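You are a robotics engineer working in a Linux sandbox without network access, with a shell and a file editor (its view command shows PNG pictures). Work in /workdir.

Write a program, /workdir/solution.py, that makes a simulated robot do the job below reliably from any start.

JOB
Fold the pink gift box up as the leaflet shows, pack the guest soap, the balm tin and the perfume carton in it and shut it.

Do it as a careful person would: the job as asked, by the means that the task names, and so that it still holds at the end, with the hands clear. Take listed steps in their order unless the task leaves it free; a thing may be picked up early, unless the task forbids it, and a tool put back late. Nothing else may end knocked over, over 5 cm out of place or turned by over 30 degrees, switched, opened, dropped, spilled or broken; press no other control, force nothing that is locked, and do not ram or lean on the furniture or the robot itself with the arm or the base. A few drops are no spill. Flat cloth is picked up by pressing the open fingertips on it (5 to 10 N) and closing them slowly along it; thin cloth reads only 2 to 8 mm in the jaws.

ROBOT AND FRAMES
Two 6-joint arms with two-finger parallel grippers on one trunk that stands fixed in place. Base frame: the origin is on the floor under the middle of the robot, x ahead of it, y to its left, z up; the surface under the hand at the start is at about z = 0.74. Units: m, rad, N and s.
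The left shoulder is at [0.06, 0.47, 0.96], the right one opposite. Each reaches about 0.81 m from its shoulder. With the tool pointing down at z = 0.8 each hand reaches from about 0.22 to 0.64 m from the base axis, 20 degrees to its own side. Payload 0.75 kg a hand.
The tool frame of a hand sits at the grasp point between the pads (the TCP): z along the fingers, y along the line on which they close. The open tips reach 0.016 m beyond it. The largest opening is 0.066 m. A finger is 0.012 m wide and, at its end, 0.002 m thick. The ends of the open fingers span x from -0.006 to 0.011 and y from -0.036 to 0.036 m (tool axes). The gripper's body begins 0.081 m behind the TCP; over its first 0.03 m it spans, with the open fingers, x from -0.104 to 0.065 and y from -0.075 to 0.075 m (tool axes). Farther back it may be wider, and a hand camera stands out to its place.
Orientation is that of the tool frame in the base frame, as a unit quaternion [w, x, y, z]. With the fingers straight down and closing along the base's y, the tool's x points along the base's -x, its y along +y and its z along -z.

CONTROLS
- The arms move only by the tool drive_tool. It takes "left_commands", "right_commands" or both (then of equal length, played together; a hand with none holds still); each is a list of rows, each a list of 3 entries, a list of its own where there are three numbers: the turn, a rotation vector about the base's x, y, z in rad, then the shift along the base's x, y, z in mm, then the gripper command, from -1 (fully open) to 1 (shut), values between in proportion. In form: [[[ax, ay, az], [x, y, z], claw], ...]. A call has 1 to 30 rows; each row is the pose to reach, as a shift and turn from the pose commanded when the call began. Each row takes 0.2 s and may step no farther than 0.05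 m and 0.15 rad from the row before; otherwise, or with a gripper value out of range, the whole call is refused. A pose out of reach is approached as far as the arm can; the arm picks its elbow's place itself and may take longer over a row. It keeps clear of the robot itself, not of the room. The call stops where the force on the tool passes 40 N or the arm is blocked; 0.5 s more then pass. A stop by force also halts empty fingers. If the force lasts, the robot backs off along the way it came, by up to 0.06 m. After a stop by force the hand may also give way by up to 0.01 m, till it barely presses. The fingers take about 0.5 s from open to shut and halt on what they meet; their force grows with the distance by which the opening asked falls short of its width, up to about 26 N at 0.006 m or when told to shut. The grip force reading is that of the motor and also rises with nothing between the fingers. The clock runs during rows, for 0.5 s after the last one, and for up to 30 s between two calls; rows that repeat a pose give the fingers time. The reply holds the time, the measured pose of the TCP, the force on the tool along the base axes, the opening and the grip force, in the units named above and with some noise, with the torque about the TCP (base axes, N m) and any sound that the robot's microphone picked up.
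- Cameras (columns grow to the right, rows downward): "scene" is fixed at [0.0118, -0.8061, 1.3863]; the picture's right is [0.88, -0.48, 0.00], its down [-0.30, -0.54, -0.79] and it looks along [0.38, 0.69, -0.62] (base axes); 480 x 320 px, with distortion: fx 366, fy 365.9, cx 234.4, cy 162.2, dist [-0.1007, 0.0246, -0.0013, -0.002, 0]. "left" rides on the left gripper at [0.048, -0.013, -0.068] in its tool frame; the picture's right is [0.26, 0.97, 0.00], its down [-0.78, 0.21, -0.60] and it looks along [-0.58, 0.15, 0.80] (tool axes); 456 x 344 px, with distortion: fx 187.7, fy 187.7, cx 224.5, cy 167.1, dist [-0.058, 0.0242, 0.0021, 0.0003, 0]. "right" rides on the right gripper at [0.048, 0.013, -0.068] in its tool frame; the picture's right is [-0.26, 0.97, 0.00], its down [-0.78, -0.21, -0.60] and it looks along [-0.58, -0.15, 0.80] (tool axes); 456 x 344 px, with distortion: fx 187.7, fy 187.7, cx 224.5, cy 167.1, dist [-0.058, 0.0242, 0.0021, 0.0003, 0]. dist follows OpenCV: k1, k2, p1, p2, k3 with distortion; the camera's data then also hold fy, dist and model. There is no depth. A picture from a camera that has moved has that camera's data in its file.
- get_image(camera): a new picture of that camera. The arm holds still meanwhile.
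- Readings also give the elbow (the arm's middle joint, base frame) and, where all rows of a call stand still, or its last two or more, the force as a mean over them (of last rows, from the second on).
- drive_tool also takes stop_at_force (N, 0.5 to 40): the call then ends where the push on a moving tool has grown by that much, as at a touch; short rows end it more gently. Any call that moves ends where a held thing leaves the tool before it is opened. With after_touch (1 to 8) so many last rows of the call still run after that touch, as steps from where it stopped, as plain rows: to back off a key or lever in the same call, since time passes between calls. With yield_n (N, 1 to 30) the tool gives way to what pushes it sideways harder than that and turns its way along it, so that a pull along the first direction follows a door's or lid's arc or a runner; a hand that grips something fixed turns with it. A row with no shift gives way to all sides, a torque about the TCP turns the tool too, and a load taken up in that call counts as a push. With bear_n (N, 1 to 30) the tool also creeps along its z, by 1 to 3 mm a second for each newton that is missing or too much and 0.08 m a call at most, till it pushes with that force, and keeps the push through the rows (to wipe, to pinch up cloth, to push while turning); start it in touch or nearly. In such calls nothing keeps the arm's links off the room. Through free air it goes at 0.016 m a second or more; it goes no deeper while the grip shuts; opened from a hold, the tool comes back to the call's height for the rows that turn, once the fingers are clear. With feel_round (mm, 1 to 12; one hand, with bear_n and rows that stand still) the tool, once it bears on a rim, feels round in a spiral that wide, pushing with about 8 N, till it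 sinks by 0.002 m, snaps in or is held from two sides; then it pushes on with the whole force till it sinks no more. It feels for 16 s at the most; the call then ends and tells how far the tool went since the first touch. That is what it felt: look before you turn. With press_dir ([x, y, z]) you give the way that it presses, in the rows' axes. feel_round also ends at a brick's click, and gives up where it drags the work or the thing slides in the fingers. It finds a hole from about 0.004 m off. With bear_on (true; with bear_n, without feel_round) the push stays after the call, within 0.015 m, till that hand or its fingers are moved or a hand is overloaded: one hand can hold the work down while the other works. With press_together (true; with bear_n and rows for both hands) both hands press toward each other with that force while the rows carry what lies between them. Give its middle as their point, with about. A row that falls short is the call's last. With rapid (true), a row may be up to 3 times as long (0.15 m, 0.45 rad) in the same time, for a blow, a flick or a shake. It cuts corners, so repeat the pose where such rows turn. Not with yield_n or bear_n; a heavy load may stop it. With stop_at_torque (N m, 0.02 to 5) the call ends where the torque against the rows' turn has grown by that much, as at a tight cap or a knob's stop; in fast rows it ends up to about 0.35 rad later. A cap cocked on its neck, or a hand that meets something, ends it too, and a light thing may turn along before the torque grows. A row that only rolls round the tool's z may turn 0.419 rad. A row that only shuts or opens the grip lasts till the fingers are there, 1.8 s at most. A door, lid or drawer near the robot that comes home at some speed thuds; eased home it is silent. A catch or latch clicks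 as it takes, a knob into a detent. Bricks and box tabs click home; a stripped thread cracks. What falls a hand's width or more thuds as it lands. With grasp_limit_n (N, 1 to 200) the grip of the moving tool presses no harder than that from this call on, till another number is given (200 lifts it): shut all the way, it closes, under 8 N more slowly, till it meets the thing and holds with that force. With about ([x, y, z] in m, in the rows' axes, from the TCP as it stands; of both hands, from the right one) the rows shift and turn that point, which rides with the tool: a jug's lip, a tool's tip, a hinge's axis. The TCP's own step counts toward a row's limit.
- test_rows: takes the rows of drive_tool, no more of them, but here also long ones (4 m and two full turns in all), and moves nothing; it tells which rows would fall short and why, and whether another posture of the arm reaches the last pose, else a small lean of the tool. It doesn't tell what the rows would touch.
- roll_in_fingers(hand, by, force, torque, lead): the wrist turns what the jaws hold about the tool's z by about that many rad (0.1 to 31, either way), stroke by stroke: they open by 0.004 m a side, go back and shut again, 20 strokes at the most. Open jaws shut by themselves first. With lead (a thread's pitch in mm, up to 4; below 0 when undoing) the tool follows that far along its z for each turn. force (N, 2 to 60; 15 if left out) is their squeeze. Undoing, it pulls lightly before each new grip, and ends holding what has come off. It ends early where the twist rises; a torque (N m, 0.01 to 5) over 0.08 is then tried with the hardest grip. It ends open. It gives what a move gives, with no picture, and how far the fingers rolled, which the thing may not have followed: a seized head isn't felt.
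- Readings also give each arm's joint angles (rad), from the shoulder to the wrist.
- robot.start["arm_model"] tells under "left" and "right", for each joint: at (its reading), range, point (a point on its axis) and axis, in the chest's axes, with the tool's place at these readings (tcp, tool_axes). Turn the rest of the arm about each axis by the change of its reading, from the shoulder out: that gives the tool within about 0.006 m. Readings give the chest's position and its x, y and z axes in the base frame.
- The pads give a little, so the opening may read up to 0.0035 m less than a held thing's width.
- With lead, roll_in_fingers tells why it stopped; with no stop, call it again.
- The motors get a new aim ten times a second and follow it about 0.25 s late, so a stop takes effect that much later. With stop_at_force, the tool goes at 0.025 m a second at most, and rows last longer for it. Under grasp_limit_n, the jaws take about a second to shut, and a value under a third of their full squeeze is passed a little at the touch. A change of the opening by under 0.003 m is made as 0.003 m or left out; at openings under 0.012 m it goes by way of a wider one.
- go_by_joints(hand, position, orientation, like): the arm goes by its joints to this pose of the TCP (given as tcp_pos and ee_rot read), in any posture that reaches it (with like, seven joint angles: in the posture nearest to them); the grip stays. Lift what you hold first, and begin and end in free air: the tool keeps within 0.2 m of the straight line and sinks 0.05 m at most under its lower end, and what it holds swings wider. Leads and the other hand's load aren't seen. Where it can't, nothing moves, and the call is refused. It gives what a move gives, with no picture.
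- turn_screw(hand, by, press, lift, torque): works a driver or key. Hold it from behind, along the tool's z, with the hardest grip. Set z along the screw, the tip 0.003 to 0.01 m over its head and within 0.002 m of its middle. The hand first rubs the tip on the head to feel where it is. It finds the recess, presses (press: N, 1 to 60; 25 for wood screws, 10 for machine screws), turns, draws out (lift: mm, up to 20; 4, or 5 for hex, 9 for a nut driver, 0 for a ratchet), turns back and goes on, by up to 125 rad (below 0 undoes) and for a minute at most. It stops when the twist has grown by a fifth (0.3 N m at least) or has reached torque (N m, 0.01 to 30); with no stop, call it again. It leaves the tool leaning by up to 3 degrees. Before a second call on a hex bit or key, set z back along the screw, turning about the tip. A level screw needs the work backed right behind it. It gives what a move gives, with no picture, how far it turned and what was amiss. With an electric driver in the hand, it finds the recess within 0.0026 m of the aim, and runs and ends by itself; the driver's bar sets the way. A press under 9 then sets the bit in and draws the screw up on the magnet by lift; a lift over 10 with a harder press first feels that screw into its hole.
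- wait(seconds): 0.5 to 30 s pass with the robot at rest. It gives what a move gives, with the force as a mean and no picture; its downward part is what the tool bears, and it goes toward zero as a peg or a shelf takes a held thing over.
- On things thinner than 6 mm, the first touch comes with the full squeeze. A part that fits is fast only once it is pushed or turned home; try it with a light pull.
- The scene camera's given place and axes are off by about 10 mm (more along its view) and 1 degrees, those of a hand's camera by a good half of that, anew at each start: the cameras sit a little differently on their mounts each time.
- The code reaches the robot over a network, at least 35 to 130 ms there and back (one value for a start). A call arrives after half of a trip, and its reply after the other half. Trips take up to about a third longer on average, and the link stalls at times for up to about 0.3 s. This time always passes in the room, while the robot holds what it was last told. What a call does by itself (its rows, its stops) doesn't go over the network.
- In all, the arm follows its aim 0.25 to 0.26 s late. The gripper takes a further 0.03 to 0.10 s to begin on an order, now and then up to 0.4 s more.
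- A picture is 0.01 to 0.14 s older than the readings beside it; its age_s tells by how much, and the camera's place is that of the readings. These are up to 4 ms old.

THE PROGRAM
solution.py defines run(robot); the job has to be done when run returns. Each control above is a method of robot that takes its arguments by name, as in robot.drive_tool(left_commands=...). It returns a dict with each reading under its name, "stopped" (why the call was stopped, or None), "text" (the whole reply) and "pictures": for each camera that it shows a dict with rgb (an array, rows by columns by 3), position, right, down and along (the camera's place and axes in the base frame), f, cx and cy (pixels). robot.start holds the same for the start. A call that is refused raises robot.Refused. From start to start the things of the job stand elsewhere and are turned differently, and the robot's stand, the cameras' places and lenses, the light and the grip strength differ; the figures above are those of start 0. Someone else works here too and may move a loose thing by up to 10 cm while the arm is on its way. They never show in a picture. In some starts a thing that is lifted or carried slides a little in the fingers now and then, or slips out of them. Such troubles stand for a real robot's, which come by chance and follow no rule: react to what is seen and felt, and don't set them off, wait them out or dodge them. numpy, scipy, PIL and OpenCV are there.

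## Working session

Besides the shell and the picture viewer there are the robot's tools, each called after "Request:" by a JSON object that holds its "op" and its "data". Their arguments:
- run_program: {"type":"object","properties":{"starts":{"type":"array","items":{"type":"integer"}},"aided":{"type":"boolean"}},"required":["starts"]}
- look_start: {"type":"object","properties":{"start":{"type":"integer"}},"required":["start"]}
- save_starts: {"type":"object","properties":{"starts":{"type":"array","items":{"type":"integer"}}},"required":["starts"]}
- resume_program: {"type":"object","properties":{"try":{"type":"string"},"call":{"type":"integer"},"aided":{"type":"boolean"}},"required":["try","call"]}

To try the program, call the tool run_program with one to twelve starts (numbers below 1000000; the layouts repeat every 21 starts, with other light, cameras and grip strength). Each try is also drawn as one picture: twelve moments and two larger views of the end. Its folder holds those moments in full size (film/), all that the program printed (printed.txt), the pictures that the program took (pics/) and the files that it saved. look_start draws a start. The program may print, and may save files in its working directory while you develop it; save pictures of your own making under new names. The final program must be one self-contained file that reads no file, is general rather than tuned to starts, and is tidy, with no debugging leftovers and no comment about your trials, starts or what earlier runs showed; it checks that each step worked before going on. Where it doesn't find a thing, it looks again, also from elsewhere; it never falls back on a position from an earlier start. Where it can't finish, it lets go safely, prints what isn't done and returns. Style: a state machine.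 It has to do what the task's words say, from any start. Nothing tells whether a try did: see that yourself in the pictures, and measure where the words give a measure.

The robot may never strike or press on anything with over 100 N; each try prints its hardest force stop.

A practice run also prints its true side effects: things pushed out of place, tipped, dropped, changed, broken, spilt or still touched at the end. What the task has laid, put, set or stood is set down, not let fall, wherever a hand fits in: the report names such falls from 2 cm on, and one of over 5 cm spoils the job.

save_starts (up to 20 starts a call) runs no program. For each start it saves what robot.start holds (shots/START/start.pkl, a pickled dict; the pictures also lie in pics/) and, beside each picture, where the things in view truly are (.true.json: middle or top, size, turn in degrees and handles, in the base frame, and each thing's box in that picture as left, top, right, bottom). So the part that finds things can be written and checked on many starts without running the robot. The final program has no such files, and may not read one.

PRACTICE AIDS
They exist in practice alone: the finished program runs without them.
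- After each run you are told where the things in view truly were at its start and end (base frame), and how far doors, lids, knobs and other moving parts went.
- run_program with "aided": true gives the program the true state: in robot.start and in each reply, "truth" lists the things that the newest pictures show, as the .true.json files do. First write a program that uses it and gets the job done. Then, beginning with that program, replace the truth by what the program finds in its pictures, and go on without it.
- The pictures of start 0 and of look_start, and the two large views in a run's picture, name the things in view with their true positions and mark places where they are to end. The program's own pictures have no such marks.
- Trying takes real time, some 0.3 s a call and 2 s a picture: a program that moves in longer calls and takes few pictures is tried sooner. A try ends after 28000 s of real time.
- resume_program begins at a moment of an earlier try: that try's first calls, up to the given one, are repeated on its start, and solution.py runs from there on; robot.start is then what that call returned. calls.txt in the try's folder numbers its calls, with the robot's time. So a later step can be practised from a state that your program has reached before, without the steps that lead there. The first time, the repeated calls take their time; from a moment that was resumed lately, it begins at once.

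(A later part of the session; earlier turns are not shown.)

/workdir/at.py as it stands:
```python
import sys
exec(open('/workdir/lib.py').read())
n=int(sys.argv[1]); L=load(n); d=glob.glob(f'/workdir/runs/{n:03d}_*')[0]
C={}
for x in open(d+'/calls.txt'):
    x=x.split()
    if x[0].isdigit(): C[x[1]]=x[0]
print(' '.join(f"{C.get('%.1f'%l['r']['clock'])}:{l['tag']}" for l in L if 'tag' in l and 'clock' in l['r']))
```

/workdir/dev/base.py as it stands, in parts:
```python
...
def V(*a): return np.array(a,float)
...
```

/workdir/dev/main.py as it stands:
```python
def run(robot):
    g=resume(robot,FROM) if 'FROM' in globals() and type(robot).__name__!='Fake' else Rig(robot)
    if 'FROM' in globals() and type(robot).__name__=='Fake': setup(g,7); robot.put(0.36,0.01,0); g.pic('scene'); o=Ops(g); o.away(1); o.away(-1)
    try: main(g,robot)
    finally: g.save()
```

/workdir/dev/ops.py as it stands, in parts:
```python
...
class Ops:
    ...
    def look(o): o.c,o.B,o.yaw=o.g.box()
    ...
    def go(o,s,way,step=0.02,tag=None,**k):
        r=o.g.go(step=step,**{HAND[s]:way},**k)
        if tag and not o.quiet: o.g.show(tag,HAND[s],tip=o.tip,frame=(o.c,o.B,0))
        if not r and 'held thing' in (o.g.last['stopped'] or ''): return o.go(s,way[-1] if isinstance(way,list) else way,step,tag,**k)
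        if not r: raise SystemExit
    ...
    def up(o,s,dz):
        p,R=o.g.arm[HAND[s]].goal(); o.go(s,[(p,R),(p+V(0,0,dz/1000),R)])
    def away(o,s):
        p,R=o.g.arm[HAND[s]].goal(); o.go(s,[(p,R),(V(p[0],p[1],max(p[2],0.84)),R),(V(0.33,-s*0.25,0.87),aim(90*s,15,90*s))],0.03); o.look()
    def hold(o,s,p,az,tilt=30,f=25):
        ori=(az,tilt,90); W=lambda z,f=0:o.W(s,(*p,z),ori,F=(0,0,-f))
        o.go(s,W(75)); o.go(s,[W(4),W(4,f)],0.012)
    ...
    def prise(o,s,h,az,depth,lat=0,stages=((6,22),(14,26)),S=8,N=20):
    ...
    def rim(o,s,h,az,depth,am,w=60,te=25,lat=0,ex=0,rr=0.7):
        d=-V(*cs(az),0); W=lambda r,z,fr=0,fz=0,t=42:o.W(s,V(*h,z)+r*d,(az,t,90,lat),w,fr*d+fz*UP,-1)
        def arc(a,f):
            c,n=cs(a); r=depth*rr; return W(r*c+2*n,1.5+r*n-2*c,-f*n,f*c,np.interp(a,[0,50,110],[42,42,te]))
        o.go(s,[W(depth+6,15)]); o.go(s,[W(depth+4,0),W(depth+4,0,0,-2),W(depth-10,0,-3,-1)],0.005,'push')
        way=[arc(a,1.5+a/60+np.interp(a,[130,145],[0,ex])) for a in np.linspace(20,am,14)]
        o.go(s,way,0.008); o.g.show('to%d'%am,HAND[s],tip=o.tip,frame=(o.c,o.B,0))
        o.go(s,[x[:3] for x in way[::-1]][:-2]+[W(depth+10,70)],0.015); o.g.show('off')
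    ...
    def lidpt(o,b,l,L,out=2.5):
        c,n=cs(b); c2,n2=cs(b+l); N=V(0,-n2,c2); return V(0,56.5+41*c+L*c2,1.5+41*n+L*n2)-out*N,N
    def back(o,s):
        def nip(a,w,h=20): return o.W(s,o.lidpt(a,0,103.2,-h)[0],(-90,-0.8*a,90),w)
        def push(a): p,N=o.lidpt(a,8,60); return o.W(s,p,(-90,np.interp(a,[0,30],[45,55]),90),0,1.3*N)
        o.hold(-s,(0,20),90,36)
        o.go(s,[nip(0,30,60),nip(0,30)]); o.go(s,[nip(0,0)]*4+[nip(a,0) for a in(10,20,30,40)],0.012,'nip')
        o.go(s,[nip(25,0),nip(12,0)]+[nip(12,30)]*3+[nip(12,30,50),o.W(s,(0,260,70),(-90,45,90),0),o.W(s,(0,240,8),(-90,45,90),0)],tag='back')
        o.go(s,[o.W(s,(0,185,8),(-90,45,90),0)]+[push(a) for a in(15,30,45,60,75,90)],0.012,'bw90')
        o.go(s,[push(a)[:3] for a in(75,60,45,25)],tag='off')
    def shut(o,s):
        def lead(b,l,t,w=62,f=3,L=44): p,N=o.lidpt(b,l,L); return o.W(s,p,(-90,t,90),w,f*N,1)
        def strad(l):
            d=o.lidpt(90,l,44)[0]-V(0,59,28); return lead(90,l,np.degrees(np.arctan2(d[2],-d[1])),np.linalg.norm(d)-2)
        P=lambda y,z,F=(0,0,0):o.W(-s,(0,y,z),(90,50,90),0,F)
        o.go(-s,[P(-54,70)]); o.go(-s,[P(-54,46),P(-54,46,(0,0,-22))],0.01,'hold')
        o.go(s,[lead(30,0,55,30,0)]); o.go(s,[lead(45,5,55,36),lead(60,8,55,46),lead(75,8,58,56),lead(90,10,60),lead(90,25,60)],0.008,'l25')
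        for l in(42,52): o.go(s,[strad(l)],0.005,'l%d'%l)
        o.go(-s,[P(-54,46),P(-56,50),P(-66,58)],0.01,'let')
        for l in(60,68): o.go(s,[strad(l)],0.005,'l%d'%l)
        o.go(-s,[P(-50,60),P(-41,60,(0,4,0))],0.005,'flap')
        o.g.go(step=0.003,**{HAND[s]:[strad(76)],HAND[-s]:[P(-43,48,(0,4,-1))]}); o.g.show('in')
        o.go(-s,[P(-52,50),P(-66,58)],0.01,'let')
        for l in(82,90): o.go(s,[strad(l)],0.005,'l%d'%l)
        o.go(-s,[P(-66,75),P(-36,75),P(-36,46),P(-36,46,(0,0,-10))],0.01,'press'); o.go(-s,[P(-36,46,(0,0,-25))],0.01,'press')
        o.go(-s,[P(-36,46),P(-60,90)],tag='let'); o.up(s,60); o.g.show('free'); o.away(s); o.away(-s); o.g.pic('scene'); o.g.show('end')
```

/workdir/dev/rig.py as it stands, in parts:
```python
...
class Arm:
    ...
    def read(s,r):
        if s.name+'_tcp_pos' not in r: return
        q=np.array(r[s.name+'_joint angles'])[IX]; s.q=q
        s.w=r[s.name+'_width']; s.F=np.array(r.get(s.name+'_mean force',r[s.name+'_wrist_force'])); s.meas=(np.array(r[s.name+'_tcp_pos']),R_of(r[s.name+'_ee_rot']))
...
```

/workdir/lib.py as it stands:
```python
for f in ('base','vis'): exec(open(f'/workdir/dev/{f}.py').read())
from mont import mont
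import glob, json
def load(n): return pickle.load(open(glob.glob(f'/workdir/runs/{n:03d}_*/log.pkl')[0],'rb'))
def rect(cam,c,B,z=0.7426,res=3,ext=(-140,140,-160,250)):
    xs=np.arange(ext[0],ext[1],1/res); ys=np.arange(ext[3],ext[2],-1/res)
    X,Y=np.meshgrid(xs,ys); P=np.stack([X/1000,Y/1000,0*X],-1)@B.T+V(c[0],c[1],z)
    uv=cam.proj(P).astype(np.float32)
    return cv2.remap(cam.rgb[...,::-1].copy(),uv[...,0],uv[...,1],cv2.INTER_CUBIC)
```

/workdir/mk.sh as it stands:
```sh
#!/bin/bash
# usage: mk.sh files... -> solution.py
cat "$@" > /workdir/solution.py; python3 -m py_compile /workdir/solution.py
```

View /workdir/runs/035_start7/film.png

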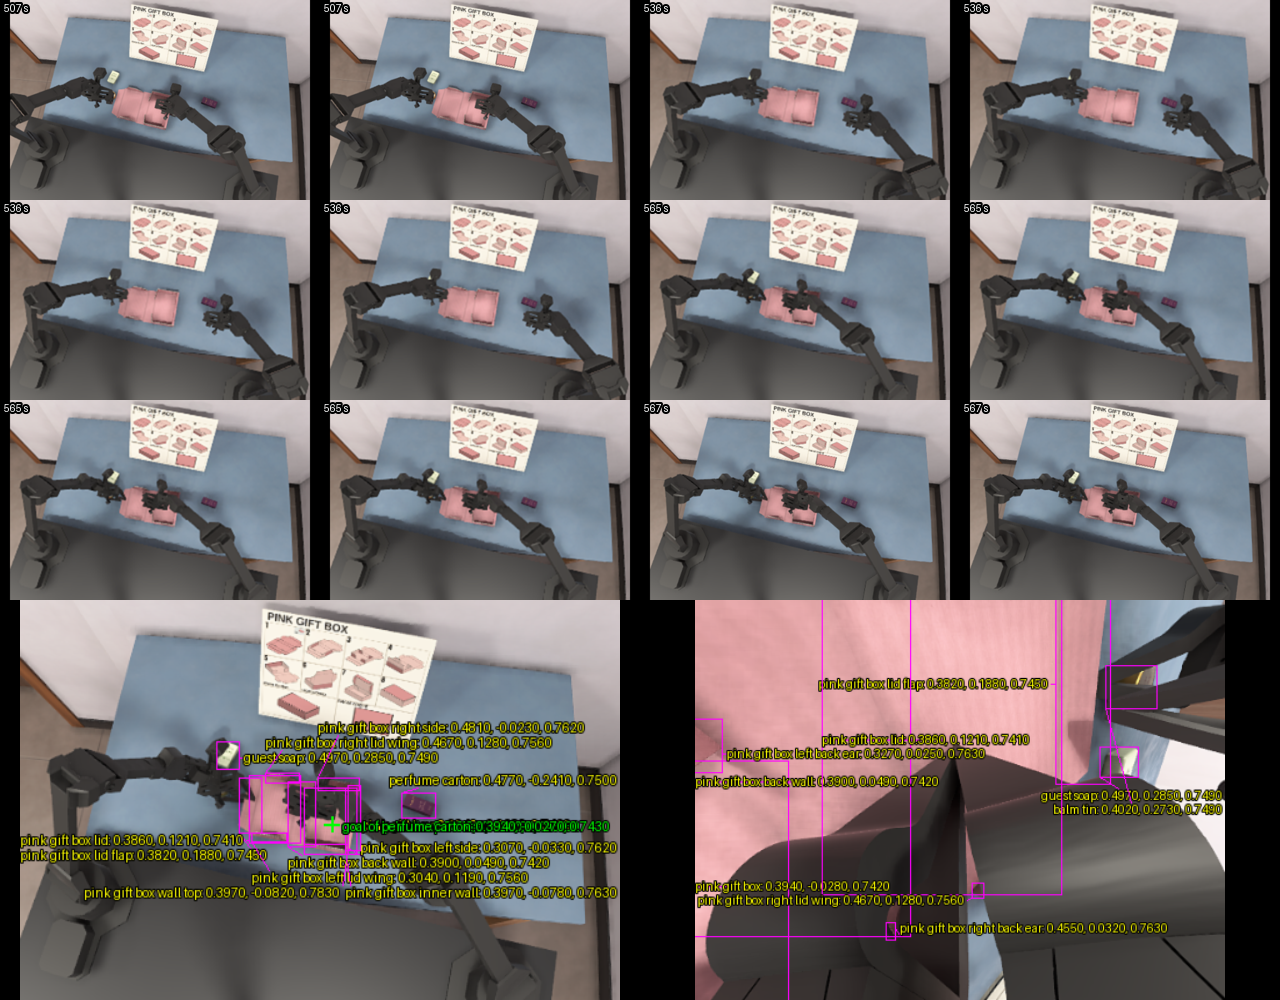

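```bash
cd /workdir && cat runs/035_start7/calls.txt | tail -25 | cut -c1-200; cat dev/vis.py outline.py hid.py fing.py
```

```text
166 506.5 s go_by_joints
167 507.2 s drive_tool
168 508.7 s drive_tool
169 510.8 s drive_tool
170 512.6 s drive_tool
171 513.7 s drive_tool
172 516.3 s drive_tool
173 518.9 s drive_tool
174 520.9 s drive_tool
175 523.3 s drive_tool
176 529.9 s drive_tool
177 532.1 s drive_tool
178 533.2 s drive_tool
179 536.4 s drive_tool
180 537.4 s drive_tool
181 539.8 s drive_tool
182 546.4 s drive_tool
183 548.6 s drive_tool
184 550.5 s drive_tool
185 553.4 s drive_tool
186 556.5 s drive_tool
187 560.6 s drive_tool
188 563.8 s drive_tool
189 565.1 s drive_tool
190 567.5 s drive_tool
class Cam:
    def __init__(s,d):
        s.rgb=d['rgb']; s.p=np.array(d['position'],float)
        u,_,vt=np.linalg.svd(np.array([d['right'],d['down'],d['along']],float).T); s.R=u@vt
        s.f=V(d['f'],d.get('fy',d['f'])); s.c=V(d['cx'],d['cy']); s.k=np.array(d.get('dist',np.zeros(5)),float)
        s.h,s.w=s.rgb.shape[:2]
    def pix(s,Xc):
        z=np.maximum(Xc[...,2],1e-4); x=Xc[...,0]/z; y=Xc[...,1]/z; r2=np.minimum(x*x+y*y,4.)
        k1,k2,p1,p2,k3=s.k; m=1+r2*(k1+r2*(k2+r2*k3))
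        return np.stack([x*m+2*p1*x*y+p2*(r2+2*x*x),y*m+p1*(r2+2*y*y)+2*p2*x*y],-1)*s.f+s.c
    def proj(s,X): return s.pix((np.asarray(X,float)-s.p)@s.R)
    def ray(s,uv):
        K=np.array([[s.f[0],0,s.c[0]],[0,s.f[1],s.c[1]],[0,0,1]])
        n=cv2.undistortPointsIter(np.asarray(uv,float).reshape(-1,1,2),K,s.k,None,None,(3,30,1e-9)).reshape(-1,2)
        return np.c_[n,np.ones(len(n))]@s.R.T
    def hit(s,uv,z):
        d=s.ray(uv); return s.p+d*((z-s.p[2])/d[:,2])[:,None]
from lib import *
from scipy.optimize import least_squares
from scipy.ndimage import map_coordinates, gaussian_filter
from scipy.sparse import lil_matrix
# right half, counter-clockwise from the tab side
H=np.array([(31,-143),(33,-146),(63,-146),(65,-143),(82,-143),(82,-97.8),(86.5,-97.8),(86.5,-56.5),(89,-53.5),(89,-105),(117,-105),(126,-88),(126,-53.5),(128,-53.5),(128,53.5),(126,53.5),(126,84),(117,100),(89,100),(89,53.5),(86.5,56.5),(86.5,97.5),(82,97.5),(82,102),(97,109),(108,122),(116,143),(116,183),(82,195),(82,200.7),(76,200.7),(66,232.5)],float)
S=np.array([(30,-50),(30,-46),(65,-46),(65,-50)],float)
T=2.6
def segs(H,S):
    m=V(-1,1); P=np.vstack([H,(H*m)[::-1]]); out=[(P[i],P[(i+1)%len(P)]) for i in range(len(P))]
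    for Q in (S,(S*m)[::-1]): out+=[(Q[i],Q[(i+1)%4]) for i in range(4)]
    return np.array(out)
def samples(sp=3.):
    E=segs(H,S); I=[];U=[]
    for i,(a,b) in enumerate(E):
        l=np.linalg.norm(b-a)
        if l<2.9: continue
        n=max(1,int((l-2)/sp)); 
        for k in range(n): I.append(i);U.append((1+(l-2)*(k+.5)/n)/l)
    return np.array(I),np.array(U)
def pts(E,I,U):
    a=E[I,0];b=E[I,1]; X=a+(b-a)*U[:,None]; t=(b-a)/np.linalg.norm(b-a,axis=1)[:,None]
    return np.c_[X,np.full(len(X),T)]/1000,np.c_[t,0*U]
def measure(cam,R,p,E,I,U,rng):
    X,t=pts(E,I,U); Xc=(X-p)@R; u=cam.pix(Xc); u2=cam.pix((X+t*1e-3-p)@R); d=u2-u; d/=np.linalg.norm(d,axis=1)[:,None]+1e-9
    n3=np.c_[t[:,1],-t[:,0],0*U]; u3=cam.pix((X+n3*1e-3-p)@R)-u; n=np.c_[d[:,1],-d[:,0]]; n*=np.sign((n*u3).sum(1))[:,None]
    s=np.arange(-rng-2,rng+2.01,0.5); Q=u[:,None]+s[None,:,None]*n[:,None]
    ok=(Xc[:,2]>0.02)&(Q[...,0].min(1)>1)&(Q[...,1].min(1)>1)&(Q[...,0].max(1)<cam.w-2)&(Q[...,1].max(1)<cam.h-2)
    pr=map_coordinates(cam.ch,[Q[...,1],Q[...,0]],order=1,mode='nearest'); br=map_coordinates(cam.br,[Q[...,1],Q[...,0]],order=1,mode='nearest')
    gr=pr[:,:-2]-pr[:,2:]; k=np.argmax(gr[:,2:-2],1)+2; ar=np.arange(len(k))
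    g0,g1,g2=gr[ar,k-1],gr[ar,k],gr[ar,k+1]; off=s[k+1]+0.5*np.clip(0.5*(g0-g2)/(g0-2*g1+g2-1e-9),-1,1)
    facing=((p-X)*n3).sum(1)>0
    ok&=(g1>5)&((np.median(br[:,-3:],axis=1)>50))&(pr[:,:3].mean(1)>25)&(np.abs(off)<rng)
    return ok,u+off[:,None]*n,n,facing
def prep(d):
    cam=Cam(d); f=cam.rgb.astype(float); cam.ch=gaussian_filter(f[...,0]-0.5*f[...,1]-0.2*f[...,2],0.6); cam.br=f.max(2); return cam
def fitpose(cam,R,p,E,ranges=(25,16,10,6,4,3,2,2)):
    I,U=samples()
    for rng in ranges:
        ok,q,n,fc=measure(cam,R,p,E,I,U,rng); X,_=pts(E,I,U); X=X[ok];q=q[ok];n=n[ok]
        if ok.sum()<30: return None
        f=lambda v:np.r_[((cam.pix((X-p-v[3:])@(rot(v[:3])@R))-q)*n).sum(1),v[:3]*rng*4,v[3:]*rng*20]
        r=least_squares(f,np.zeros(6),loss='cauchy',f_scale=rng/4,x_scale=[1,1,1,.2,.2,.2]); R=rot(r.x[:3])@R;p=p+r.x[3:]
    e=r.fun[:-6]; return R,p,(np.abs(e)<0.7).sum(),len(e),np.median(np.abs(e))
if __name__=='__main__':
    c=V(0.335,-0.02,0.74);B=Rz(-82)
    views=[]
    for run in (5,6):
        L=load(run)
        for l in L[:(99 if run==5 else 24)]:
            for h,d in l['r']['pictures'].items():
                cam=prep(d); R=B.T@cam.R;p=B.T@(cam.p-c)
                o=fitpose(cam,R,p,segs(H,S))
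                if o is None: print(h,'none'); continue
                print(run,h,o[2:],np.degrees(rvec(B@o[0]@R.T@B.T)),B@(o[1]-p)*1000)
                if o[2]>80 and o[2]>0.4*o[3]: views.append([cam,o[0],o[1],h,l])
    pickle.dump([(v[1],v[2],v[3],v[4]) for v in views],open('views.pkl','wb'))
    ims=[]
    for cam,R,p,h,l in views:
        cam.R=R;cam.p=p; im=rect(cam,V(0,0,0),np.eye(3),T/1000,res=3); ims.append(im.astype(float))
    A=np.array(ims); W=(A.max(3)>60)*np.array([1/np.linalg.norm(v[2])**3 for v in views])[:,None,None]
    M=((A*W[...,None]).sum(0)/(W.sum(0)[...,None]+1e-9)).astype(np.uint8).copy()
    for a,b in segs(H,S): 
        if a[0]>0: cv2.circle(M,(int((a[0]+140)*3),int((250-a[1])*3)),2,(0,255,0),-1)
    cv2.imwrite('view/a.png',M)
from lib import *
from scipy.optimize import least_squares
np.set_printoptions(precision=1,suppress=True,linewidth=200)
ix=[0,1,3,4,5,6]
views=pickle.load(open('views.pkl','rb'))
MOUNT={}
for st in (4,13,7):
    L0=pickle.load(open(f'shots/{st}/start.pkl','rb'))
    for h in('right','left'):
        K=Kin(L0['arm_model'][h],V(0,0,0.96)); d=L0['pictures'][h]; cam=Cam(d); Rt=R_of(L0[h+'_ee_rot']); mR=Rt.T@cam.R; mp=Rt.T@(cam.p-L0[h+'_tcp_pos'])
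        vs=[v for v in views if v['st']==st and v['h']==h]; D=[]
        for v in vs:
            q=np.array(v['go']['r'][h+'_joint angles'])[ix]; qp=np.array(v['prev']['r'][h+'_joint angles'])[ix]
            p,R,J,P=K.fk(q); r=lambda X,j: np.cross(X-P[j],V(0,0,-1))@J[3:,j]
            com=p+R@V(-0.008,0,-0.13)
            G=V(0,r(P[2],1)*0.6+r(P[4],1)*0.8+r(com,1),r(P[4],2)*0.8+r(com,2),r(com,3),r(com,4),r(com,5))
            D.append((q,np.sign(q-qp),G,v['B']@v['R'],v['B']@v['p']+v['c']))
        def res(x,mode):
            out=[]
            for q,s,G,Rc,pc in D:
                dq=x[:6].copy()
                if mode&1: dq+=x[12:18]*s
                if mode&2: dq+=x[18:24]*np.tanh(G/0.004)+x[24:30]*G*5
                p,R,_,_=K.fk(q+dq); Rm=R@rot(x[6:9])@mR; pm=p+R@(mp+x[9:12])
                tip=lambda R_,p_:p_+R_@mR.T@(V(0,0,0.016)-mp)
                out.append(np.r_[np.degrees(rvec(Rc@Rm.T))*2,(tip(Rc,pc)-tip(Rm,pm))*1000])
            return np.r_[np.ravel(out),x*10]
        print(st,h,len(D),'raw rms',np.sqrt((res(np.zeros(30),0)[:-30].reshape(-1,6)**2).mean(0)))
        for mode in (0,1,2,3):
            r=least_squares(res,np.zeros(30),args=(mode,),loss='soft_l1',x_scale=0.01); e=r.fun[:-30].reshape(-1,6)
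            print('  ',mode,'mad',np.median(np.abs(e),0)*1.48,'off',np.degrees(r.x[:6]),'mount',np.degrees(r.x[6:9]),r.x[9:12]*1000,*( ['dir',np.degrees(r.x[12:18])] if mode==3 else []),*(['grav',np.degrees(r.x[18:24]),np.degrees(r.x[24:30])] if mode==3 else []))
from lib import *
from scipy.optimize import least_squares
from scipy.ndimage import map_coordinates, gaussian_filter
from scipy.sparse import lil_matrix
D=[]
for st in range(21):
    L0=pickle.load(open(f'shots/{st}/start.pkl','rb'))
    for h in('left','right'):
        cam=Cam(L0['pictures'][h]); Rt=R_of(L0[h+'_ee_rot']); cam.br=gaussian_filter(cam.rgb.astype(float).mean(2),0.6)
        D.append(dict(st=st,h=h,cam=cam,R=Rt.T@cam.R,p=Rt.T@(cam.p-L0[h+'_tcp_pos'])*1000,w=L0[h+'_width']*1000,x=np.zeros(6)))
def model(M,w,h):
    X=[];T=[];N=[]
    for k,m in zip((1,-1),M.reshape(2,5)):
        s=k*(1 if h=='right' else -1)
        a=V(m[0],s*w/2,m[2]); b=V(m[1],s*w/2,m[2]); c=V(m[1],s*(w/2+2),m[2])
        for t in np.arange(2,40,3.): d=V(-m[3],0,-1); X.append(a+t*d);T.append(d);N.append(V(-1,0,0))
        for t in np.linspace(.2,.8,6): X.append(a+V(10,0,0)*t);T.append(V(1,0,0));N.append(V(0,0,1))
        for t in np.arange(2,30,2.5)+2: d=V(.27,s*m[4],-1); X.append(c+t*d);T.append(d);N.append(V(1,s,0))
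    return np.array(X),np.array(T),np.array(N)
def pj(d,x,X): return d['cam'].pix((X-d['p']-x[3:])@(rot(np.radians(x[:3]))@d['R']))
def meas(d,m,rng):
    X,T,N=model(m,d['w'],d['h']); u=pj(d,d['x'],X); t=pj(d,d['x'],X+.1*T)-u; n=np.c_[t[:,1],-t[:,0]]; n/=np.linalg.norm(n,axis=1)[:,None]; n*=np.sign((n*(pj(d,d['x'],X+.1*N)-u)).sum(1))[:,None]
    s=np.arange(-rng-2,rng+2.01,0.5); Q=u[:,None]+s[None,:,None]*n[:,None]; pr=map_coordinates(d['cam'].br,[Q[...,1],Q[...,0]],order=1,mode='nearest')
    gr=pr[:,2:]-pr[:,:-2]; sc=gr[:,2:-2]/(pr[:,:-6]+10); k=np.argmax(sc,1)+2; ar=np.arange(len(k))
    for _ in range(3): k=np.clip(k+np.argmax(np.c_[gr[ar,k-1],gr[ar,k],gr[ar,k+1]],1)-1,1,gr.shape[1]-2)
    g0,g1,g2=gr[ar,k-1],gr[ar,k],gr[ar,k+1]; off=s[k+1]+0.5*np.clip(0.5*(g0-g2)/(g0-2*g1+g2-1e-9),-1,1)
    d['o']=(g1>8,u+off[:,None]*n,n)
def res(d,x,m):
    ok,q,n=d['o']; return np.r_[((pj(d,x,model(m,d['w'],d['h'])[0])-q)*n).sum(1)*ok,x[:3]/0.5*.3,x[3:]/3.5*.3]
m=np.tile(V(-2.5,7,17,.17,.25),2)
for rngs in ((22,14,8,4,3),(4,2),(2,)):
    for d in D:
        for rng in rngs: meas(d,m,rng); d['x']=least_squares(lambda x:res(d,x,m)*np.r_[np.ones(62),np.ones(3)*rng*3,np.ones(3)],d['x'],loss='soft_l1',f_scale=rng/5).x
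    n=68; S=lil_matrix((n*len(D),10+6*len(D))); S[:,:10]=1
    for i in range(len(D)): S[n*i:n*i+n,10+6*i:16+6*i]=1
    def rob(e): e[:62]=np.sign(e[:62])*np.sqrt(2*.3**2*(np.sqrt(1+(e[:62]/.3)**2)-1)); return e
    r=least_squares(lambda v:np.concatenate([rob(res(d,v[10+6*i:16+6*i],v[:10])) for i,d in enumerate(D)]),np.r_[m,np.ravel([d['x'] for d in D])],jac_sparsity=S,x_scale='jac',max_nfev=25)
    m=r.x[:10]
    for i,d in enumerate(D): d['x']=r.x[10+6*i:16+6*i]
    print(m,np.median(np.abs(r.fun)))
for h in('left','right'):
    A=np.array([d['x'] for d in D if d['h']==h]); print(h,A.mean(0),A.std(0))
for d in D:
    if d['st'] in(4,7,13): print(d['st'],d['h'],d['x'][:3],d['p']+d['x'][3:],pickle.load(open(f"cal{d['st']}.pkl",'rb'))[d['h']][2]*1000)
print(np.median([res(d,d['x'],m)[:62] for d in D if d['h']=='left'],0).round(1))

views=pickle.load(open('views.pkl','rb')); ix=[0,1,3,4,5,6]
for st in (4,13,7):
    L0=pickle.load(open(f'shots/{st}/start.pkl','rb')); cal={}
    for d in D:
        if d['st']!=st: continue
        h=d['h']; K=Kin(L0['arm_model'][h],V(0,0,0.96)); vs=[v for v in views if v['st']==st and v['h']==h]
        def f(x):
            out=[]
            for v in vs:
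                p,R,_,_=K.fk(np.array(v['go']['r'][h+'_joint angles'])[ix]+x[:6]); Rm=R@rot(np.radians(x[6:9]))@d['R']; pm=p+R@(d['p']+x[9:])/1000
                Rc=v['B']@v['R']; pc=v['B']@v['p']+v['c']; out.append(np.r_[np.degrees(rvec(Rc@Rm.T))*2,(pc+Rc[:,2]*.15-pm-Rm[:,2]*.15)*1000])
            return np.r_[np.ravel(out),res(d,x[6:],m)*3]
        r=least_squares(f,np.r_[np.zeros(6),d['x']],loss='soft_l1',x_scale='jac'); x=r.x
        print(st,h,np.degrees(x[:6]).round(2),x[6:].round(1),np.median(np.abs(r.fun[:-68].reshape(-1,6)),0).round(2))
        cal[h]=(x[:6],rot(np.radians(x[6:9]))@d['R'],(d['p']+x[9:])/1000)
    pickle.dump(cal,open(f'cal{st}.pkl','wb'))
```

```bash
cd /workdir && python3 at.py 35
cat > dev/e9.py <<'E'
FROM='035_start7'
def main(g,robot):
    o=Ops(g); s=1
    W=lambda y,z,w:o.W(s,(0,y,z),(90,5,90),w)
    o.go(s,[W(-53,25,30)]+[W(-53,25,0)]*3+[W(-143,27,0),W(-143,25,0)]+[W(-143,25,30)]*3+[W(-143,90,30)]); o.look()
    o.quiet=True; o.away(1); o.prise(-1,(0,200.7),-90,32.3); o.hold(1,(0,120),90,40); o.rim(-1,(0,200.7),-90,32.3,178,w=40,ex=3); o.up(1,70); o.look()
    o.quiet=False; o.back(-1); o.up(1,70); o.look(); o.shut(-1)
E
./mk.sh dev/base.py dev/rig.py dev/ops.py dev/e9.py dev/main.py
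```

```text
169:low 170:pinch 171:seat 172:open 185:prised
```

Request:
{"op": "resume_program", "data": {"try": "035_start7", "call": 172, "aided": true}}

```text
start 7: the program crashed; ended at 590 s after 25 calls; force stops 0; side effects: gb box is still touched; picture: runs/036_start7/film.png
truly, at the start (base frame, m): pink gift box middle [0.358, -0.003, 0.741], turned -103.0 degrees; guest soap middle [0.497, 0.285, 0.749], turned 79.0 degrees; pink gift box inside top [0.36, -0.003, 0.743], turned -103.0 degrees; balm tin middle [0.397, 0.256, 0.749], turned 164.0 degrees; perfume carton middle [0.477, -0.241, 0.75], turned -8.0 degrees; pink gift box right side middle [0.335, -0.108, 0.741], turned to 0.0 degrees (shut 90.0, open 0.0); pink gift box right back ear middle [0.41, -0.124, 0.741], turned to 0.0 degrees (shut 90.0, open 0.0); pink gift box right front ear middle [0.258, -0.09, 0.741], turned to -0.0 degrees (shut 90.0, open 0.0); pink gift box back wall middle [0.434, -0.02, 0.741], turned to -0.0 degrees (shut 90.0, open 0.0); pink gift box front wall middle [0.283, 0.014, 0.741], turned to -0.0 degrees (shut 90.0, open 0.0); pink gift box wall top middle [0.26, 0.019, 0.741], turned to -0.0 degrees (shut 90.0, open 0.0); pink gift box right lid wing middle [0.485, -0.13, 0.741], turned to 0.0 degrees (shut 90.0, open 0.0); pink gift box inner wall middle [0.237, 0.024, 0.741], turned to 0.0 degrees (shut 90.0, open 0.0); pink gift box lid middle [0.504, -0.035, 0.741], turned to -0.0 degrees (shut 90.0, open 0.0); pink gift box left side middle [0.382, 0.102, 0.741], turned to 0.0 degrees (shut 90.0, open 0.0); pink gift box left back ear middle [0.456, 0.085, 0.741], turned to 0.0 degrees (shut 90.0, open 0.0)
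truly, at the end (base frame, m): pink gift box middle [0.393, -0.105, 0.741], turned 3.0 degrees; guest soap middle [0.497, 0.285, 0.749], turned 79.0 degrees; pink gift box inside top [0.393, -0.103, 0.743], turned 3.0 degrees; balm tin middle [0.395, 0.267, 0.749], turned 167.0 degrees; perfume carton middle [0.477, -0.241, 0.75], turned -8.0 degrees; pink gift box lid flap middle [0.383, 0.095, 0.758], turned to 91.2 degrees (shut 90.0, open 0.0); pink gift box inner wall middle [0.396, -0.155, 0.763], turned to 95.0 degrees (shut 90.0, open 0.0); pink gift box lid middle [0.386, 0.044, 0.742], turned to 0.0 degrees (shut 90.0, open 0.0); pink gift box wall top middle [0.396, -0.159, 0.783], turned to 84.0 degrees (shut 90.0, open 0.0); pink gift box back wall middle [0.389, -0.028, 0.741], turned to 0.1 degrees (shut 90.0, open 0.0); pink gift box right back ear middle [0.454, -0.045, 0.762], turned to 81.6 degrees (shut 90.0, open 0.0); pink gift box left back ear middle [0.327, -0.052, 0.762], turned to 81.8 degrees (shut 90.0, open 0.0); pink gift box right side middle [0.48, -0.101, 0.762], turned to 88.5 degrees (shut 90.0, open 0.0); pink gift box left side middle [0.306, -0.109, 0.762], turned to 88.5 degrees (shut 90.0, open 0.0); pink gift box right lid wing middle [0.468, 0.05, 0.756], turned to 90.6 degrees (shut 90.0, open 0.0); pink gift box left lid wing middle [0.304, 0.042, 0.756], turned to 91.0 degrees (shut 90.0, open 0.0)
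truly, parts that move: pink gift box right side turns from 90 (shut) to 0 (open) degrees: 0 at the start, 0 to 90.3 on the way, 88.5 at the end; pink gift box right back ear turns from 90 (shut) to 0 (open) degrees: 0 at the start, 0 to 81.8 on the way, 81.6 at the end; pink gift box right front ear turns from 90 (shut) to 0 (open) degrees: -0 at the start, -0 to -0 on the way, -0 at the end; pink gift box back wall turns from 90 (shut) to 0 (open) degrees: -0 at the start, -0.6 to 0.1 on the way, 0.1 at the end; pink gift box front wall turns from 90 (shut) to 0 (open) degrees: -0 at the start, -0 to 89.8 on the way, 89.3 at the end; pink gift box wall top turns from 90 (shut) to 0 (open) degrees: -0 at the start, -0 to 97.7 on the way, 84 at the end; pink gift box right lid wing turns from 90 (shut) to 0 (open) degrees: 0 at the start, 0 to 90.6 on the way, 90.6 at the end; pink gift box inner wall turns from 90 (shut) to 0 (open) degrees: 0 at the start, 0 to 107.6 on the way, 95 at the end
prised  | (393,-105,2) 3 t0 FW=89 IW=95 LBE=82 LFE=90 LLW=91 LS=88 LF=13 RBE=82 RFE=90 RLW=91 RS=88 WT=84
  CLEAR hand/platform/table [  7. 140.  19.] wrist 0.49 dq 0.2 ['main289', 'rim205']
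to178   l tip[1.8 182.2 4.4] err[1.8 4.1 0.1] F[-12.3 17.2 24.0] w41.3 | (393,-105,2) 3 t0 LF=172
  CLEAR hand/platform/table [  7. 141.  19.] wrist 0.49 dq 0.2 ['main289', 'rim206']
off     | (393,-105,2) 3 t0 LF=91
Traceback (most recent call last):
  File "solution.py", line 294, in run
    try: main(g,robot)
         ~~~~^^^^^^^^^
  File "solution.py", line 290, in main
    o.quiet=False; o.back(-1); o.up(1,70); o.look(); o.shut(-1)
                   ~~~~~~^^^^
  File "solution.py", line 264, in back
    o.go(s,[nip(0,30,60),nip(0,30)]); o.go(s,[nip(0,0)]*4+[nip(a,0) for a in(10,20,30,40)],0.012,'nip')
                                      ~~~~^^^^^^^^^^^^^^^^^^^^^^^^^^^^^^^^^^^^^^^^^^^^^^^^^^^^^^^^^^^^^
  File "solution.py", line 168, in go
    r=o.g.go(step=step,**{HAND[s]:way},**k)
  File "solution.py", line 127, in go
    return s.send({h:s.arm[h].plan(w if isinstance(w,list) else [w],step,turn) for h,w in ways.items()},opt)
                     ~~~~~~~~~~~~~^^^^^^^^^^^^^^^^^^^^^^^^^^^^^^^^^^^^^^^^^^^^
  File "solution.py", line 63, in plan
    if e>2e-3: raise Exception(f'{s.name} unreachable {p} {e} {q}')
               ^^^^^^^^^^^^^^^^^^^^^^^^^^^^^^^^^^^^^^^^^^^^^^^^^^^^
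Exception: left unreachable [0.3879 0.0403 0.8635] 0.04407288700879994 [ 0.9905  1.2097  0.2948 -0.253   2.0329  0.9754]
```

```bash
cd /workdir && python3 at.py 36; tail -5 runs/036_start7/calls.txt
python3 - <<'E'
import re
s=open('/workdir/dev/ops.py').read()
a=s.index("    def back(o,s):"); b=s.index("    def shut(o,s):")
s=s[:a]+'''    def back(o,s):
        def nip(a,w,h=16): return o.W(s,o.lidpt(a,0,65,-h)[0]+V(-82.3,0,0),(-90,28-0.85*a,180),w)
        def push(a): p,N=o.lidpt(a,8,60); return o.W(s,p,(-90,np.interp(a,[0,30],[45,55]),90),0,1.3*N)
        o.hold(-s,(0,0),90,36)
        o.go(s,[nip(0,30,70),nip(0,30)]); o.go(s,[nip(0,0)]*4+[nip(a,0) for a in(10,20,30,40)],0.012,'nip',opt=dict(grasp_limit_n=10))
        o.go(s,[nip(25,0),nip(12,0)]+[nip(12,30)]*3+[nip(12,30,70),o.W(s,(0,260,90),(-90,45,90),0),o.W(s,(0,240,8),(-90,45,90),0)],tag='back',opt=dict(grasp_limit_n=200))
        o.go(s,[o.W(s,(0,185,8),(-90,45,90),0)]+[push(a) for a in(15,30,45,60,75,90)],0.012,'bw90')
        o.go(s,[push(a)[:3] for a in(75,60,45,25)],tag='off')
'''+s[b:]
open('/workdir/dev/ops.py','w').write(s)
E
cat > dev/e9.py <<'E'
FROM='036_start7'
def main(g,robot):
    o=Ops(g); s=1
    o.up(1,70); o.look()
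    o.quiet=False; o.back(-1); o.up(1,70); o.look(); o.shut(-1)
E
sed -i 's/robot.put(0.36,0.01,0)/robot.put(0.393,-0.105,3)/' dev/main.py
./mk.sh dev/base.py dev/rig.py dev/ops.py dev/e9.py dev/main.py; python3 dry.py 2>&1 | grep -A1 'CLEAR\|Exc\|Err'; python3 -c "
import pickle;s=pickle.load(open('shots/7/start.pkl','rb'));print(s['arm_model'])"
```

```text
186:prised 192:to178 193:off
193 579.9 s drive_tool
194 582.8 s drive_tool
195 584.4 s drive_tool
196 587.5 s drive_tool
197 590.3 s drive_tool
{'left': {'at': [0.68347, 0.02443, 0.0, 1.60797, 0.00017, 1.52524, 0.6805], 'range': [[-3.05433, 3.05433], [-1.81514, 1.22173], [0.0, 0.0], [0.03491, 3.10669], [-3.05433, 3.05433], [-1.8326, 2.19911], [-3.05433, 3.05433]], 'point': [[0.06, 0.47, -0.0481], [0.06, 0.47, 0.0], [0.06, 0.47, 0.0], [0.1119, 0.4278, 0.2985], [0.2666, 0.3017, 0.2861], [0.344, 0.2387, 0.28], [0.3427, 0.2397, 0.1752]], 'axis': [[0.0, 0.0, -1.0], [0.6315, 0.7754, 0.0], [0.0, 0.0, 0.0], [0.6315, 0.7754, 0.0], [-0.7739, 0.6303, 0.0616], [0.6315, 0.7754, -0.0002], [0.0126, -0.01, 0.9999]], 'slides': [False, False, False, False, False, False, False], 'tcp': [0.3416, 0.2407, 0.0803], 'tool_axes': [[-0.9999, 0.0022, 0.0119], [0.0023, 0.9999, 0.01], [-0.0118, 0.01, -0.9999]]}, 'right': {'at': [0.94562, 0.46234, 0.0, 1.18351, -0.00052, 1.51058, 0.94091], 'range': [[-3.05433, 3.05433], [-1.81514, 1.22173], [0.0, 0.0], [0.03491, 3.10669], [-3.05433, 3.05433], [-1.8326, 2.19911], [-3.05433, 3.05433]], 'point': [[0.06, -0.47, -0.048], [0.06, -0.47, 0.0], [0.06, -0.47, 0.0], [0.1695, -0.3183, 0.2419], [0.2862, -0.1566, 0.2269], [0.3446, -0.0757, 0.2194], [0.3437, -0.077, 0.1147]], 'axis': [[0.0, 0.0, 1.0], [-0.8109, 0.5853, 0.0], [0.0, 0.0, 0.0], [-0.8109, 0.5853, 0.0], [0.5836, 0.8086, -0.0751], [-0.8109, 0.5852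, -0.0006], [-0.0082, -0.0124, -0.9999]], 'slides': [False, False, False, False, False, False, False], 'tcp': [0.343, -0.0782, 0.0197], 'tool_axes': [[-1.0, -0.0039, 0.0075], [-0.004, 0.9999, -0.0124], [-0.0074, -0.0124, -0.9999]]}}
```

Request:
{"op": "resume_program", "data": {"try": "036_start7", "call": 193, "aided": true}}

```text
start 7: the program crashed; ended at 580 s after 1 calls; force stops 0; side effects: gb box lid is still touched; picture: runs/037_start7/film.png
truly, at the start (base frame, m): pink gift box middle [0.358, -0.003, 0.741], turned -103.0 degrees; guest soap middle [0.497, 0.285, 0.749], turned 79.0 degrees; pink gift box inside top [0.36, -0.003, 0.743], turned -103.0 degrees; balm tin middle [0.397, 0.256, 0.749], turned 164.0 degrees; perfume carton middle [0.477, -0.241, 0.75], turned -8.0 degrees; pink gift box right side middle [0.335, -0.108, 0.741], turned to 0.0 degrees (shut 90.0, open 0.0); pink gift box right back ear middle [0.41, -0.124, 0.741], turned to 0.0 degrees (shut 90.0, open 0.0); pink gift box right front ear middle [0.258, -0.09, 0.741], turned to -0.0 degrees (shut 90.0, open 0.0); pink gift box back wall middle [0.434, -0.02, 0.741], turned to -0.0 degrees (shut 90.0, open 0.0); pink gift box front wall middle [0.283, 0.014, 0.741], turned to -0.0 degrees (shut 90.0, open 0.0); pink gift box wall top middle [0.26, 0.019, 0.741], turned to -0.0 degrees (shut 90.0, open 0.0); pink gift box right lid wing middle [0.485, -0.13, 0.741], turned to 0.0 degrees (shut 90.0, open 0.0); pink gift box inner wall middle [0.237, 0.024, 0.741], turned to 0.0 degrees (shut 90.0, open 0.0); pink gift box lid middle [0.504, -0.035, 0.741], turned to -0.0 degrees (shut 90.0, open 0.0); pink gift box left side middle [0.382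, 0.102, 0.741], turned to 0.0 degrees (shut 90.0, open 0.0); pink gift box left back ear middle [0.456, 0.085, 0.741], turned to 0.0 degrees (shut 90.0, open 0.0)
truly, at the end (base frame, m): pink gift box middle [0.393, -0.105, 0.742], turned 3.0 degrees; guest soap middle [0.497, 0.285, 0.749], turned 79.0 degrees; balm tin middle [0.395, 0.267, 0.749], turned 167.0 degrees; perfume carton middle [0.477, -0.241, 0.75], turned -8.0 degrees; pink gift box back wall middle [0.389, -0.028, 0.741], turned to -0.1 degrees (shut 90.0, open 0.0); pink gift box lid middle [0.386, 0.044, 0.741], turned to 0.1 degrees (shut 90.0, open 0.0); pink gift box left back ear middle [0.327, -0.052, 0.762], turned to 81.8 degrees (shut 90.0, open 0.0); pink gift box right back ear middle [0.454, -0.045, 0.762], turned to 81.6 degrees (shut 90.0, open 0.0); pink gift box lid flap middle [0.383, 0.095, 0.758], turned to 91.2 degrees (shut 90.0, open 0.0); pink gift box left lid wing middle [0.304, 0.042, 0.756], turned to 91.0 degrees (shut 90.0, open 0.0); pink gift box right lid wing middle [0.468, 0.05, 0.756], turned to 90.6 degrees (shut 90.0, open 0.0); pink gift box left side middle [0.306, -0.109, 0.762], turned to 88.5 degrees (shut 90.0, open 0.0); pink gift box right side middle [0.48, -0.101, 0.762], turned to 88.5 degrees (shut 90.0, open 0.0); pink gift box inner wall middle [0.396, -0.155, 0.763], turned to 95.0 degrees (shut 90.0, open 0.0); pink gift box wall top middle [0.396, -0.159, 0.783], turned to 84.0 degrees (shut 90.0, open 0.0); gift box leaflet middle [0.738, 0.028, 0.873], turned -89.0 degrees
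truly, parts that move: pink gift box right side turns from 90 (shut) to 0 (open) degrees: 0 at the start, 0 to 90.3 on the way, 88.5 at the end; pink gift box right back ear turns from 90 (shut) to 0 (open) degrees: 0 at the start, 0 to 81.8 on the way, 81.6 at the end; pink gift box right front ear turns from 90 (shut) to 0 (open) degrees: -0 at the start, -0 to -0 on the way, -0 at the end; pink gift box back wall turns from 90 (shut) to 0 (open) degrees: -0 at the start, -0.6 to -0 on the way, -0.1 at the end; pink gift box front wall turns from 90 (shut) to 0 (open) degrees: -0 at the start, -0 to 89.8 on the way, 89.3 at the end; pink gift box wall top turns from 90 (shut) to 0 (open) degrees: -0 at the start, -0 to 97.7 on the way, 84 at the end; pink gift box right lid wing turns from 90 (shut) to 0 (open) degrees: 0 at the start, 0 to 90.6 on the way, 90.6 at the end; pink gift box inner wall turns from 90 (shut) to 0 (open) degrees: 0 at the start, 0 to 107.6 on the way, 95 at the end
Traceback (most recent call last):
  File "solution.py", line 292, in run
    try: main(g,robot)
         ~~~~^^^^^^^^^
  File "solution.py", line 287, in main
    o.up(1,70); o.look()
    ~~~~^^^^^^
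  File "solution.py", line 175, in up
    p,R=o.g.arm[HAND[s]].goal(); o.go(s,[(p,R),(p+V(0,0,dz/1000),R)])
                                 ~~~~^^^^^^^^^^^^^^^^^^^^^^^^^^^^^^^^
  File "solution.py", line 168, in go
    r=o.g.go(step=step,**{HAND[s]:way},**k)
  File "solution.py", line 127, in go
    return s.send({h:s.arm[h].plan(w if isinstance(w,list) else [w],step,turn) for h,w in ways.items()},opt)
           ~~~~~~^^^^^^^^^^^^^^^^^^^^^^^^^^^^^^^^^^^^^^^^^^^^^^^^^^^^^^^^^^^^^^^^^^^^^^^^^^^^^^^^^^^^^^^^^^^
  File "solution.py", line 111, in send
    r=s.r.drive_tool(**kw,**opt); s.note(r,'go',opt=opt)
Refused: row 2 steps farther than a row can; nothing moved
```

```bash
cd /workdir && sed -i 's/^    o.up(1,70); o.look()$/    pass/' dev/e9.py && ./mk.sh dev/base.py dev/rig.py dev/ops.py dev/e9.py dev/main.py
```

```text
(no output)
```

Request:
{"op": "resume_program", "data": {"try": "036_start7", "call": 194, "aided": true}}

```text
start 7: the program ran to its end; ended at 653 s after 30 calls; force stops 0; side effects: gb box lid is still touched; picture: runs/038_start7/film.png
truly, at the start (base frame, m): pink gift box middle [0.358, -0.003, 0.741], turned -103.0 degrees; guest soap middle [0.497, 0.285, 0.749], turned 79.0 degrees; pink gift box inside top [0.36, -0.003, 0.743], turned -103.0 degrees; balm tin middle [0.397, 0.256, 0.749], turned 164.0 degrees; perfume carton middle [0.477, -0.241, 0.75], turned -8.0 degrees; pink gift box right side middle [0.335, -0.108, 0.741], turned to 0.0 degrees (shut 90.0, open 0.0); pink gift box right back ear middle [0.41, -0.124, 0.741], turned to 0.0 degrees (shut 90.0, open 0.0); pink gift box right front ear middle [0.258, -0.09, 0.741], turned to -0.0 degrees (shut 90.0, open 0.0); pink gift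 box back wall middle [0.434, -0.02, 0.741], turned to -0.0 degrees (shut 90.0, open 0.0); pink gift box front wall middle [0.283, 0.014, 0.741], turned to -0.0 degrees (shut 90.0, open 0.0); pink gift box wall top middle [0.26, 0.019, 0.741], turned to -0.0 degrees (shut 90.0, open 0.0); pink gift box right lid wing middle [0.485, -0.13, 0.741], turned to 0.0 degrees (shut 90.0, open 0.0); pink gift box inner wall middle [0.237, 0.024, 0.741], turned to 0.0 degrees (shut 90.0, open 0.0); pink gift box lid middle [0.504, -0.035, 0.741], turned to -0.0 degrees (shut 90.0, open 0.0); pink gift box left side middle [0.382, 0.102, 0.741], turned to 0.0 degrees (shut 90.0, open 0.0); pink gift box left back ear middle [0.456, 0.085, 0.741], turned to 0.0 degrees (shut 90.0, open 0.0)
truly, at the end (base frame, m): pink gift box middle [0.337, -0.261, 0.747], turned 0.0 degrees; guest soap middle [0.497, 0.285, 0.749], turned 79.0 degrees; balm tin middle [0.397, 0.256, 0.749], turned 170.0 degrees; perfume carton middle [0.462, -0.336, 0.75], turned 36.0 degrees; pink gift box lid flap middle [0.335, -0.268, 0.857], turned to 91.3 degrees (shut 90.0, open 0.0); pink gift box lid middle [0.336, -0.223, 0.828], turned to 61.7 degrees (shut 90.0, open 0.0); pink gift box left lid wing middle [0.254, -0.235, 0.819], turned to 89.8 degrees (shut 90.0, open 0.0); pink gift box right lid wing middle [0.418, -0.236, 0.821], turned to 90.6 degrees (shut 90.0, open 0.0); pink gift box wall top middle [0.336, -0.318, 0.784], turned to 95.0 degrees (shut 90.0, open 0.0); pink gift box back wall middle [0.337, -0.197, 0.77], turned to 64.5 degrees (shut 90.0, open 0.0); pink gift box left back ear middle [0.273, -0.208, 0.77], turned to 87.6 degrees (shut 90.0, open 0.0); pink gift box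 inner wall middle [0.336, -0.312, 0.763], turned to 84.0 degrees (shut 90.0, open 0.0); pink gift box front wall middle [0.336, -0.32, 0.763], turned to 89.3 degrees (shut 90.0, open 0.0); pink gift box left side middle [0.25, -0.262, 0.766], turned to 89.7 degrees (shut 90.0, open 0.0); pink gift box right side middle [0.423, -0.263, 0.768], turned to 89.7 degrees (shut 90.0, open 0.0); pink gift box left front ear middle [0.275, -0.316, 0.763], turned to 89.5 degrees (shut 90.0, open 0.0)
truly, parts that move: pink gift box right side turns from 90 (shut) to 0 (open) degrees: 0 at the start, 0 to 89.8 on the way, 89.7 at the end; pink gift box right back ear turns from 90 (shut) to 0 (open) degrees: 0 at the start, 0 to 90.1 on the way, 87.6 at the end; pink gift box right front ear turns from 90 (shut) to 0 (open) degrees: -0 at the start, -0 to -0 on the way, -0 at the end; pink gift box back wall turns from 90 (shut) to 0 (open) degrees: -0 at the start, -1.8 to 90.7 on the way, 64.5 at the end; pink gift box front wall turns from 90 (shut) to 0 (open) degrees: -0 at the start, -0 to 89.3 on the way, 89.3 at the end; pink gift box wall top turns from 90 (shut) to 0 (open) degrees: -0 at the start, -0 to 95.1 on the way, 95 at the end; pink gift box right lid wing turns from 90 (shut) to 0 (open) degrees: 0 at the start, 0 to 90.6 on the way, 90.6 at the end; pink gift box inner wall turns from 90 (shut) to 0 (open) degrees: 0 at the start, 0 to 95 on the way, 84 at the end
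nip     l tip[-82.2 131.8 75.8] err[0.1 4.4 -6.1] F[-6.7 16.7 0.4] w2.5 | (392,-108,4) 3 t2 BW=26 FW=89 IW=85 LBE=82 LFE=90 LLW=91 LS=90 lid=13 LF=81 RBE=82 RFE=90 RLW=91 RS=90 WT=94
back    l tip[3.2 238.8 7.0] err[3.2 -1.2 -1.0] F[-5.4 5.4 6.7] w0.0 | (391,-111,2) 3 t0 BW=6 IW=84 LLW=90 lid=-0 LF=80 WT=95
bw90    l tip[-0.6 51.1 97.6] err[-0.6 0.5 -4.7] F[-4.8 7.9 2.7] w0.0 | (397,-121,1) 0 t0 BW=70 LBE=88 lid=25 LF=85 RBE=88
off     l tip[0.1 145.5 45.6] err[0.1 0.1 -3.8] F[-1.1 0.2 2.5] w0.0 | (397,-121,1) 0 t0 BW=29 LBE=83 lid=11 RBE=83
hold    r tip[2.2 -55.9 45.3] err[2.2 -1.9 -0.7] F[0.6 1.3 25.1] w0.0 | (397,-121,2) 0 t1 
l25     l tip[-5.9 37.5 78.6] err[-5.9 -2.6 -4.9] F[-7.3 11.5 5.4] w61.7 | (397,-121,4) 0 t3 BW=91 LBE=90 lid=30 RBE=90
l42     l tip[-5.6 27.6 70.0] err[-5.6 -1.3 -6.9] F[-7.4 11.3 6.0] w55.8 | (398,-121,4) 0 t3 lid=50
l52     l tip[-4.6 22.2 64.4] err[-4.6 -1.2 -7.2] F[-1.0 4.3 -1.8] w55.5 | (398,-121,4) 0 t3 lid=62
let     r tip[1.1 -66.3 58.7] err[1.1 -0.3 0.7] F[5.9 2.7 -6.8] w0.0 | (398,-123,2) 0 t0 lid=58
l60     l tip[-3.4 16.9 62.3] err[-3.4 -2.8 -4.3] F[-7.1 9.0 5.3] w53.2 | (398,-127,1) 0 t0 lid=62
l68     l tip[-3.4 15.3 55.9] err[-3.4 -1.3 -5.4] F[-7.0 9.7 4.3] w53.0 | (398,-127,1) 0 t0 lid=70
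flap    r tip[2.1 -41.2 59.6] err[2.1 -0.2 -0.4] F[-3.6 -8.2 3.3] w0.0 | (398,-127,1) 0 t0 BW=90 lid=72 LF=137
in      | (399,-127,1) 0 t0 BW=88 LBE=89 lid=80 LF=130 RBE=89
let     r tip[0.8 -66.2 59.4] err[0.8 -0.2 1.4] F[5.1 2.2 -4.9] w0.0 | (399,-127,2) 0 t0 lid=82 LF=94
l82     l tip[-2.8 12.5 44.9] err[-2.8 -0.8 -6.2] F[-8.6 11.1 3.8] w50.0 | (399,-127,2) 0 t0 BW=90 LBE=90 lid=87 LF=92 RBE=90
l90     l tip[-2.0 11.4 41.0] err[-2.0 -1.1 -4.0] F[-11.4 15.9 5.3] w47.0 | (400,-127,1) 0 t0 BW=91 lid=93 LF=91
press   r tip[-3.3 -38.1 40.1] err[-3.3 -2.1 -5.9] F[-0.6 1.4 7.6] w0.0 | (400,-127,1) 0 t0 
press   r tip[-3.0 -38.1 38.9] err[-3.0 -2.1 -7.1] F[3.6 3.7 19.5] w0.0 | (400,-127,1) 0 t0 
let     r tip[-10.6 -58.7 74.9] err[-10.6 1.3 -15.1] F[8.5 7.0 -22.3] w0.0 | (391,-154,4) 1 t1 BW=87 LBE=89 lid=74 LF=92 RBE=89
free    | (400,-150,12) 0 t10 BW=83 lid=71 LF=91
end     | (337,-261,7) 0 t4 BW=64 LBE=88 lid=62 RBE=88
```

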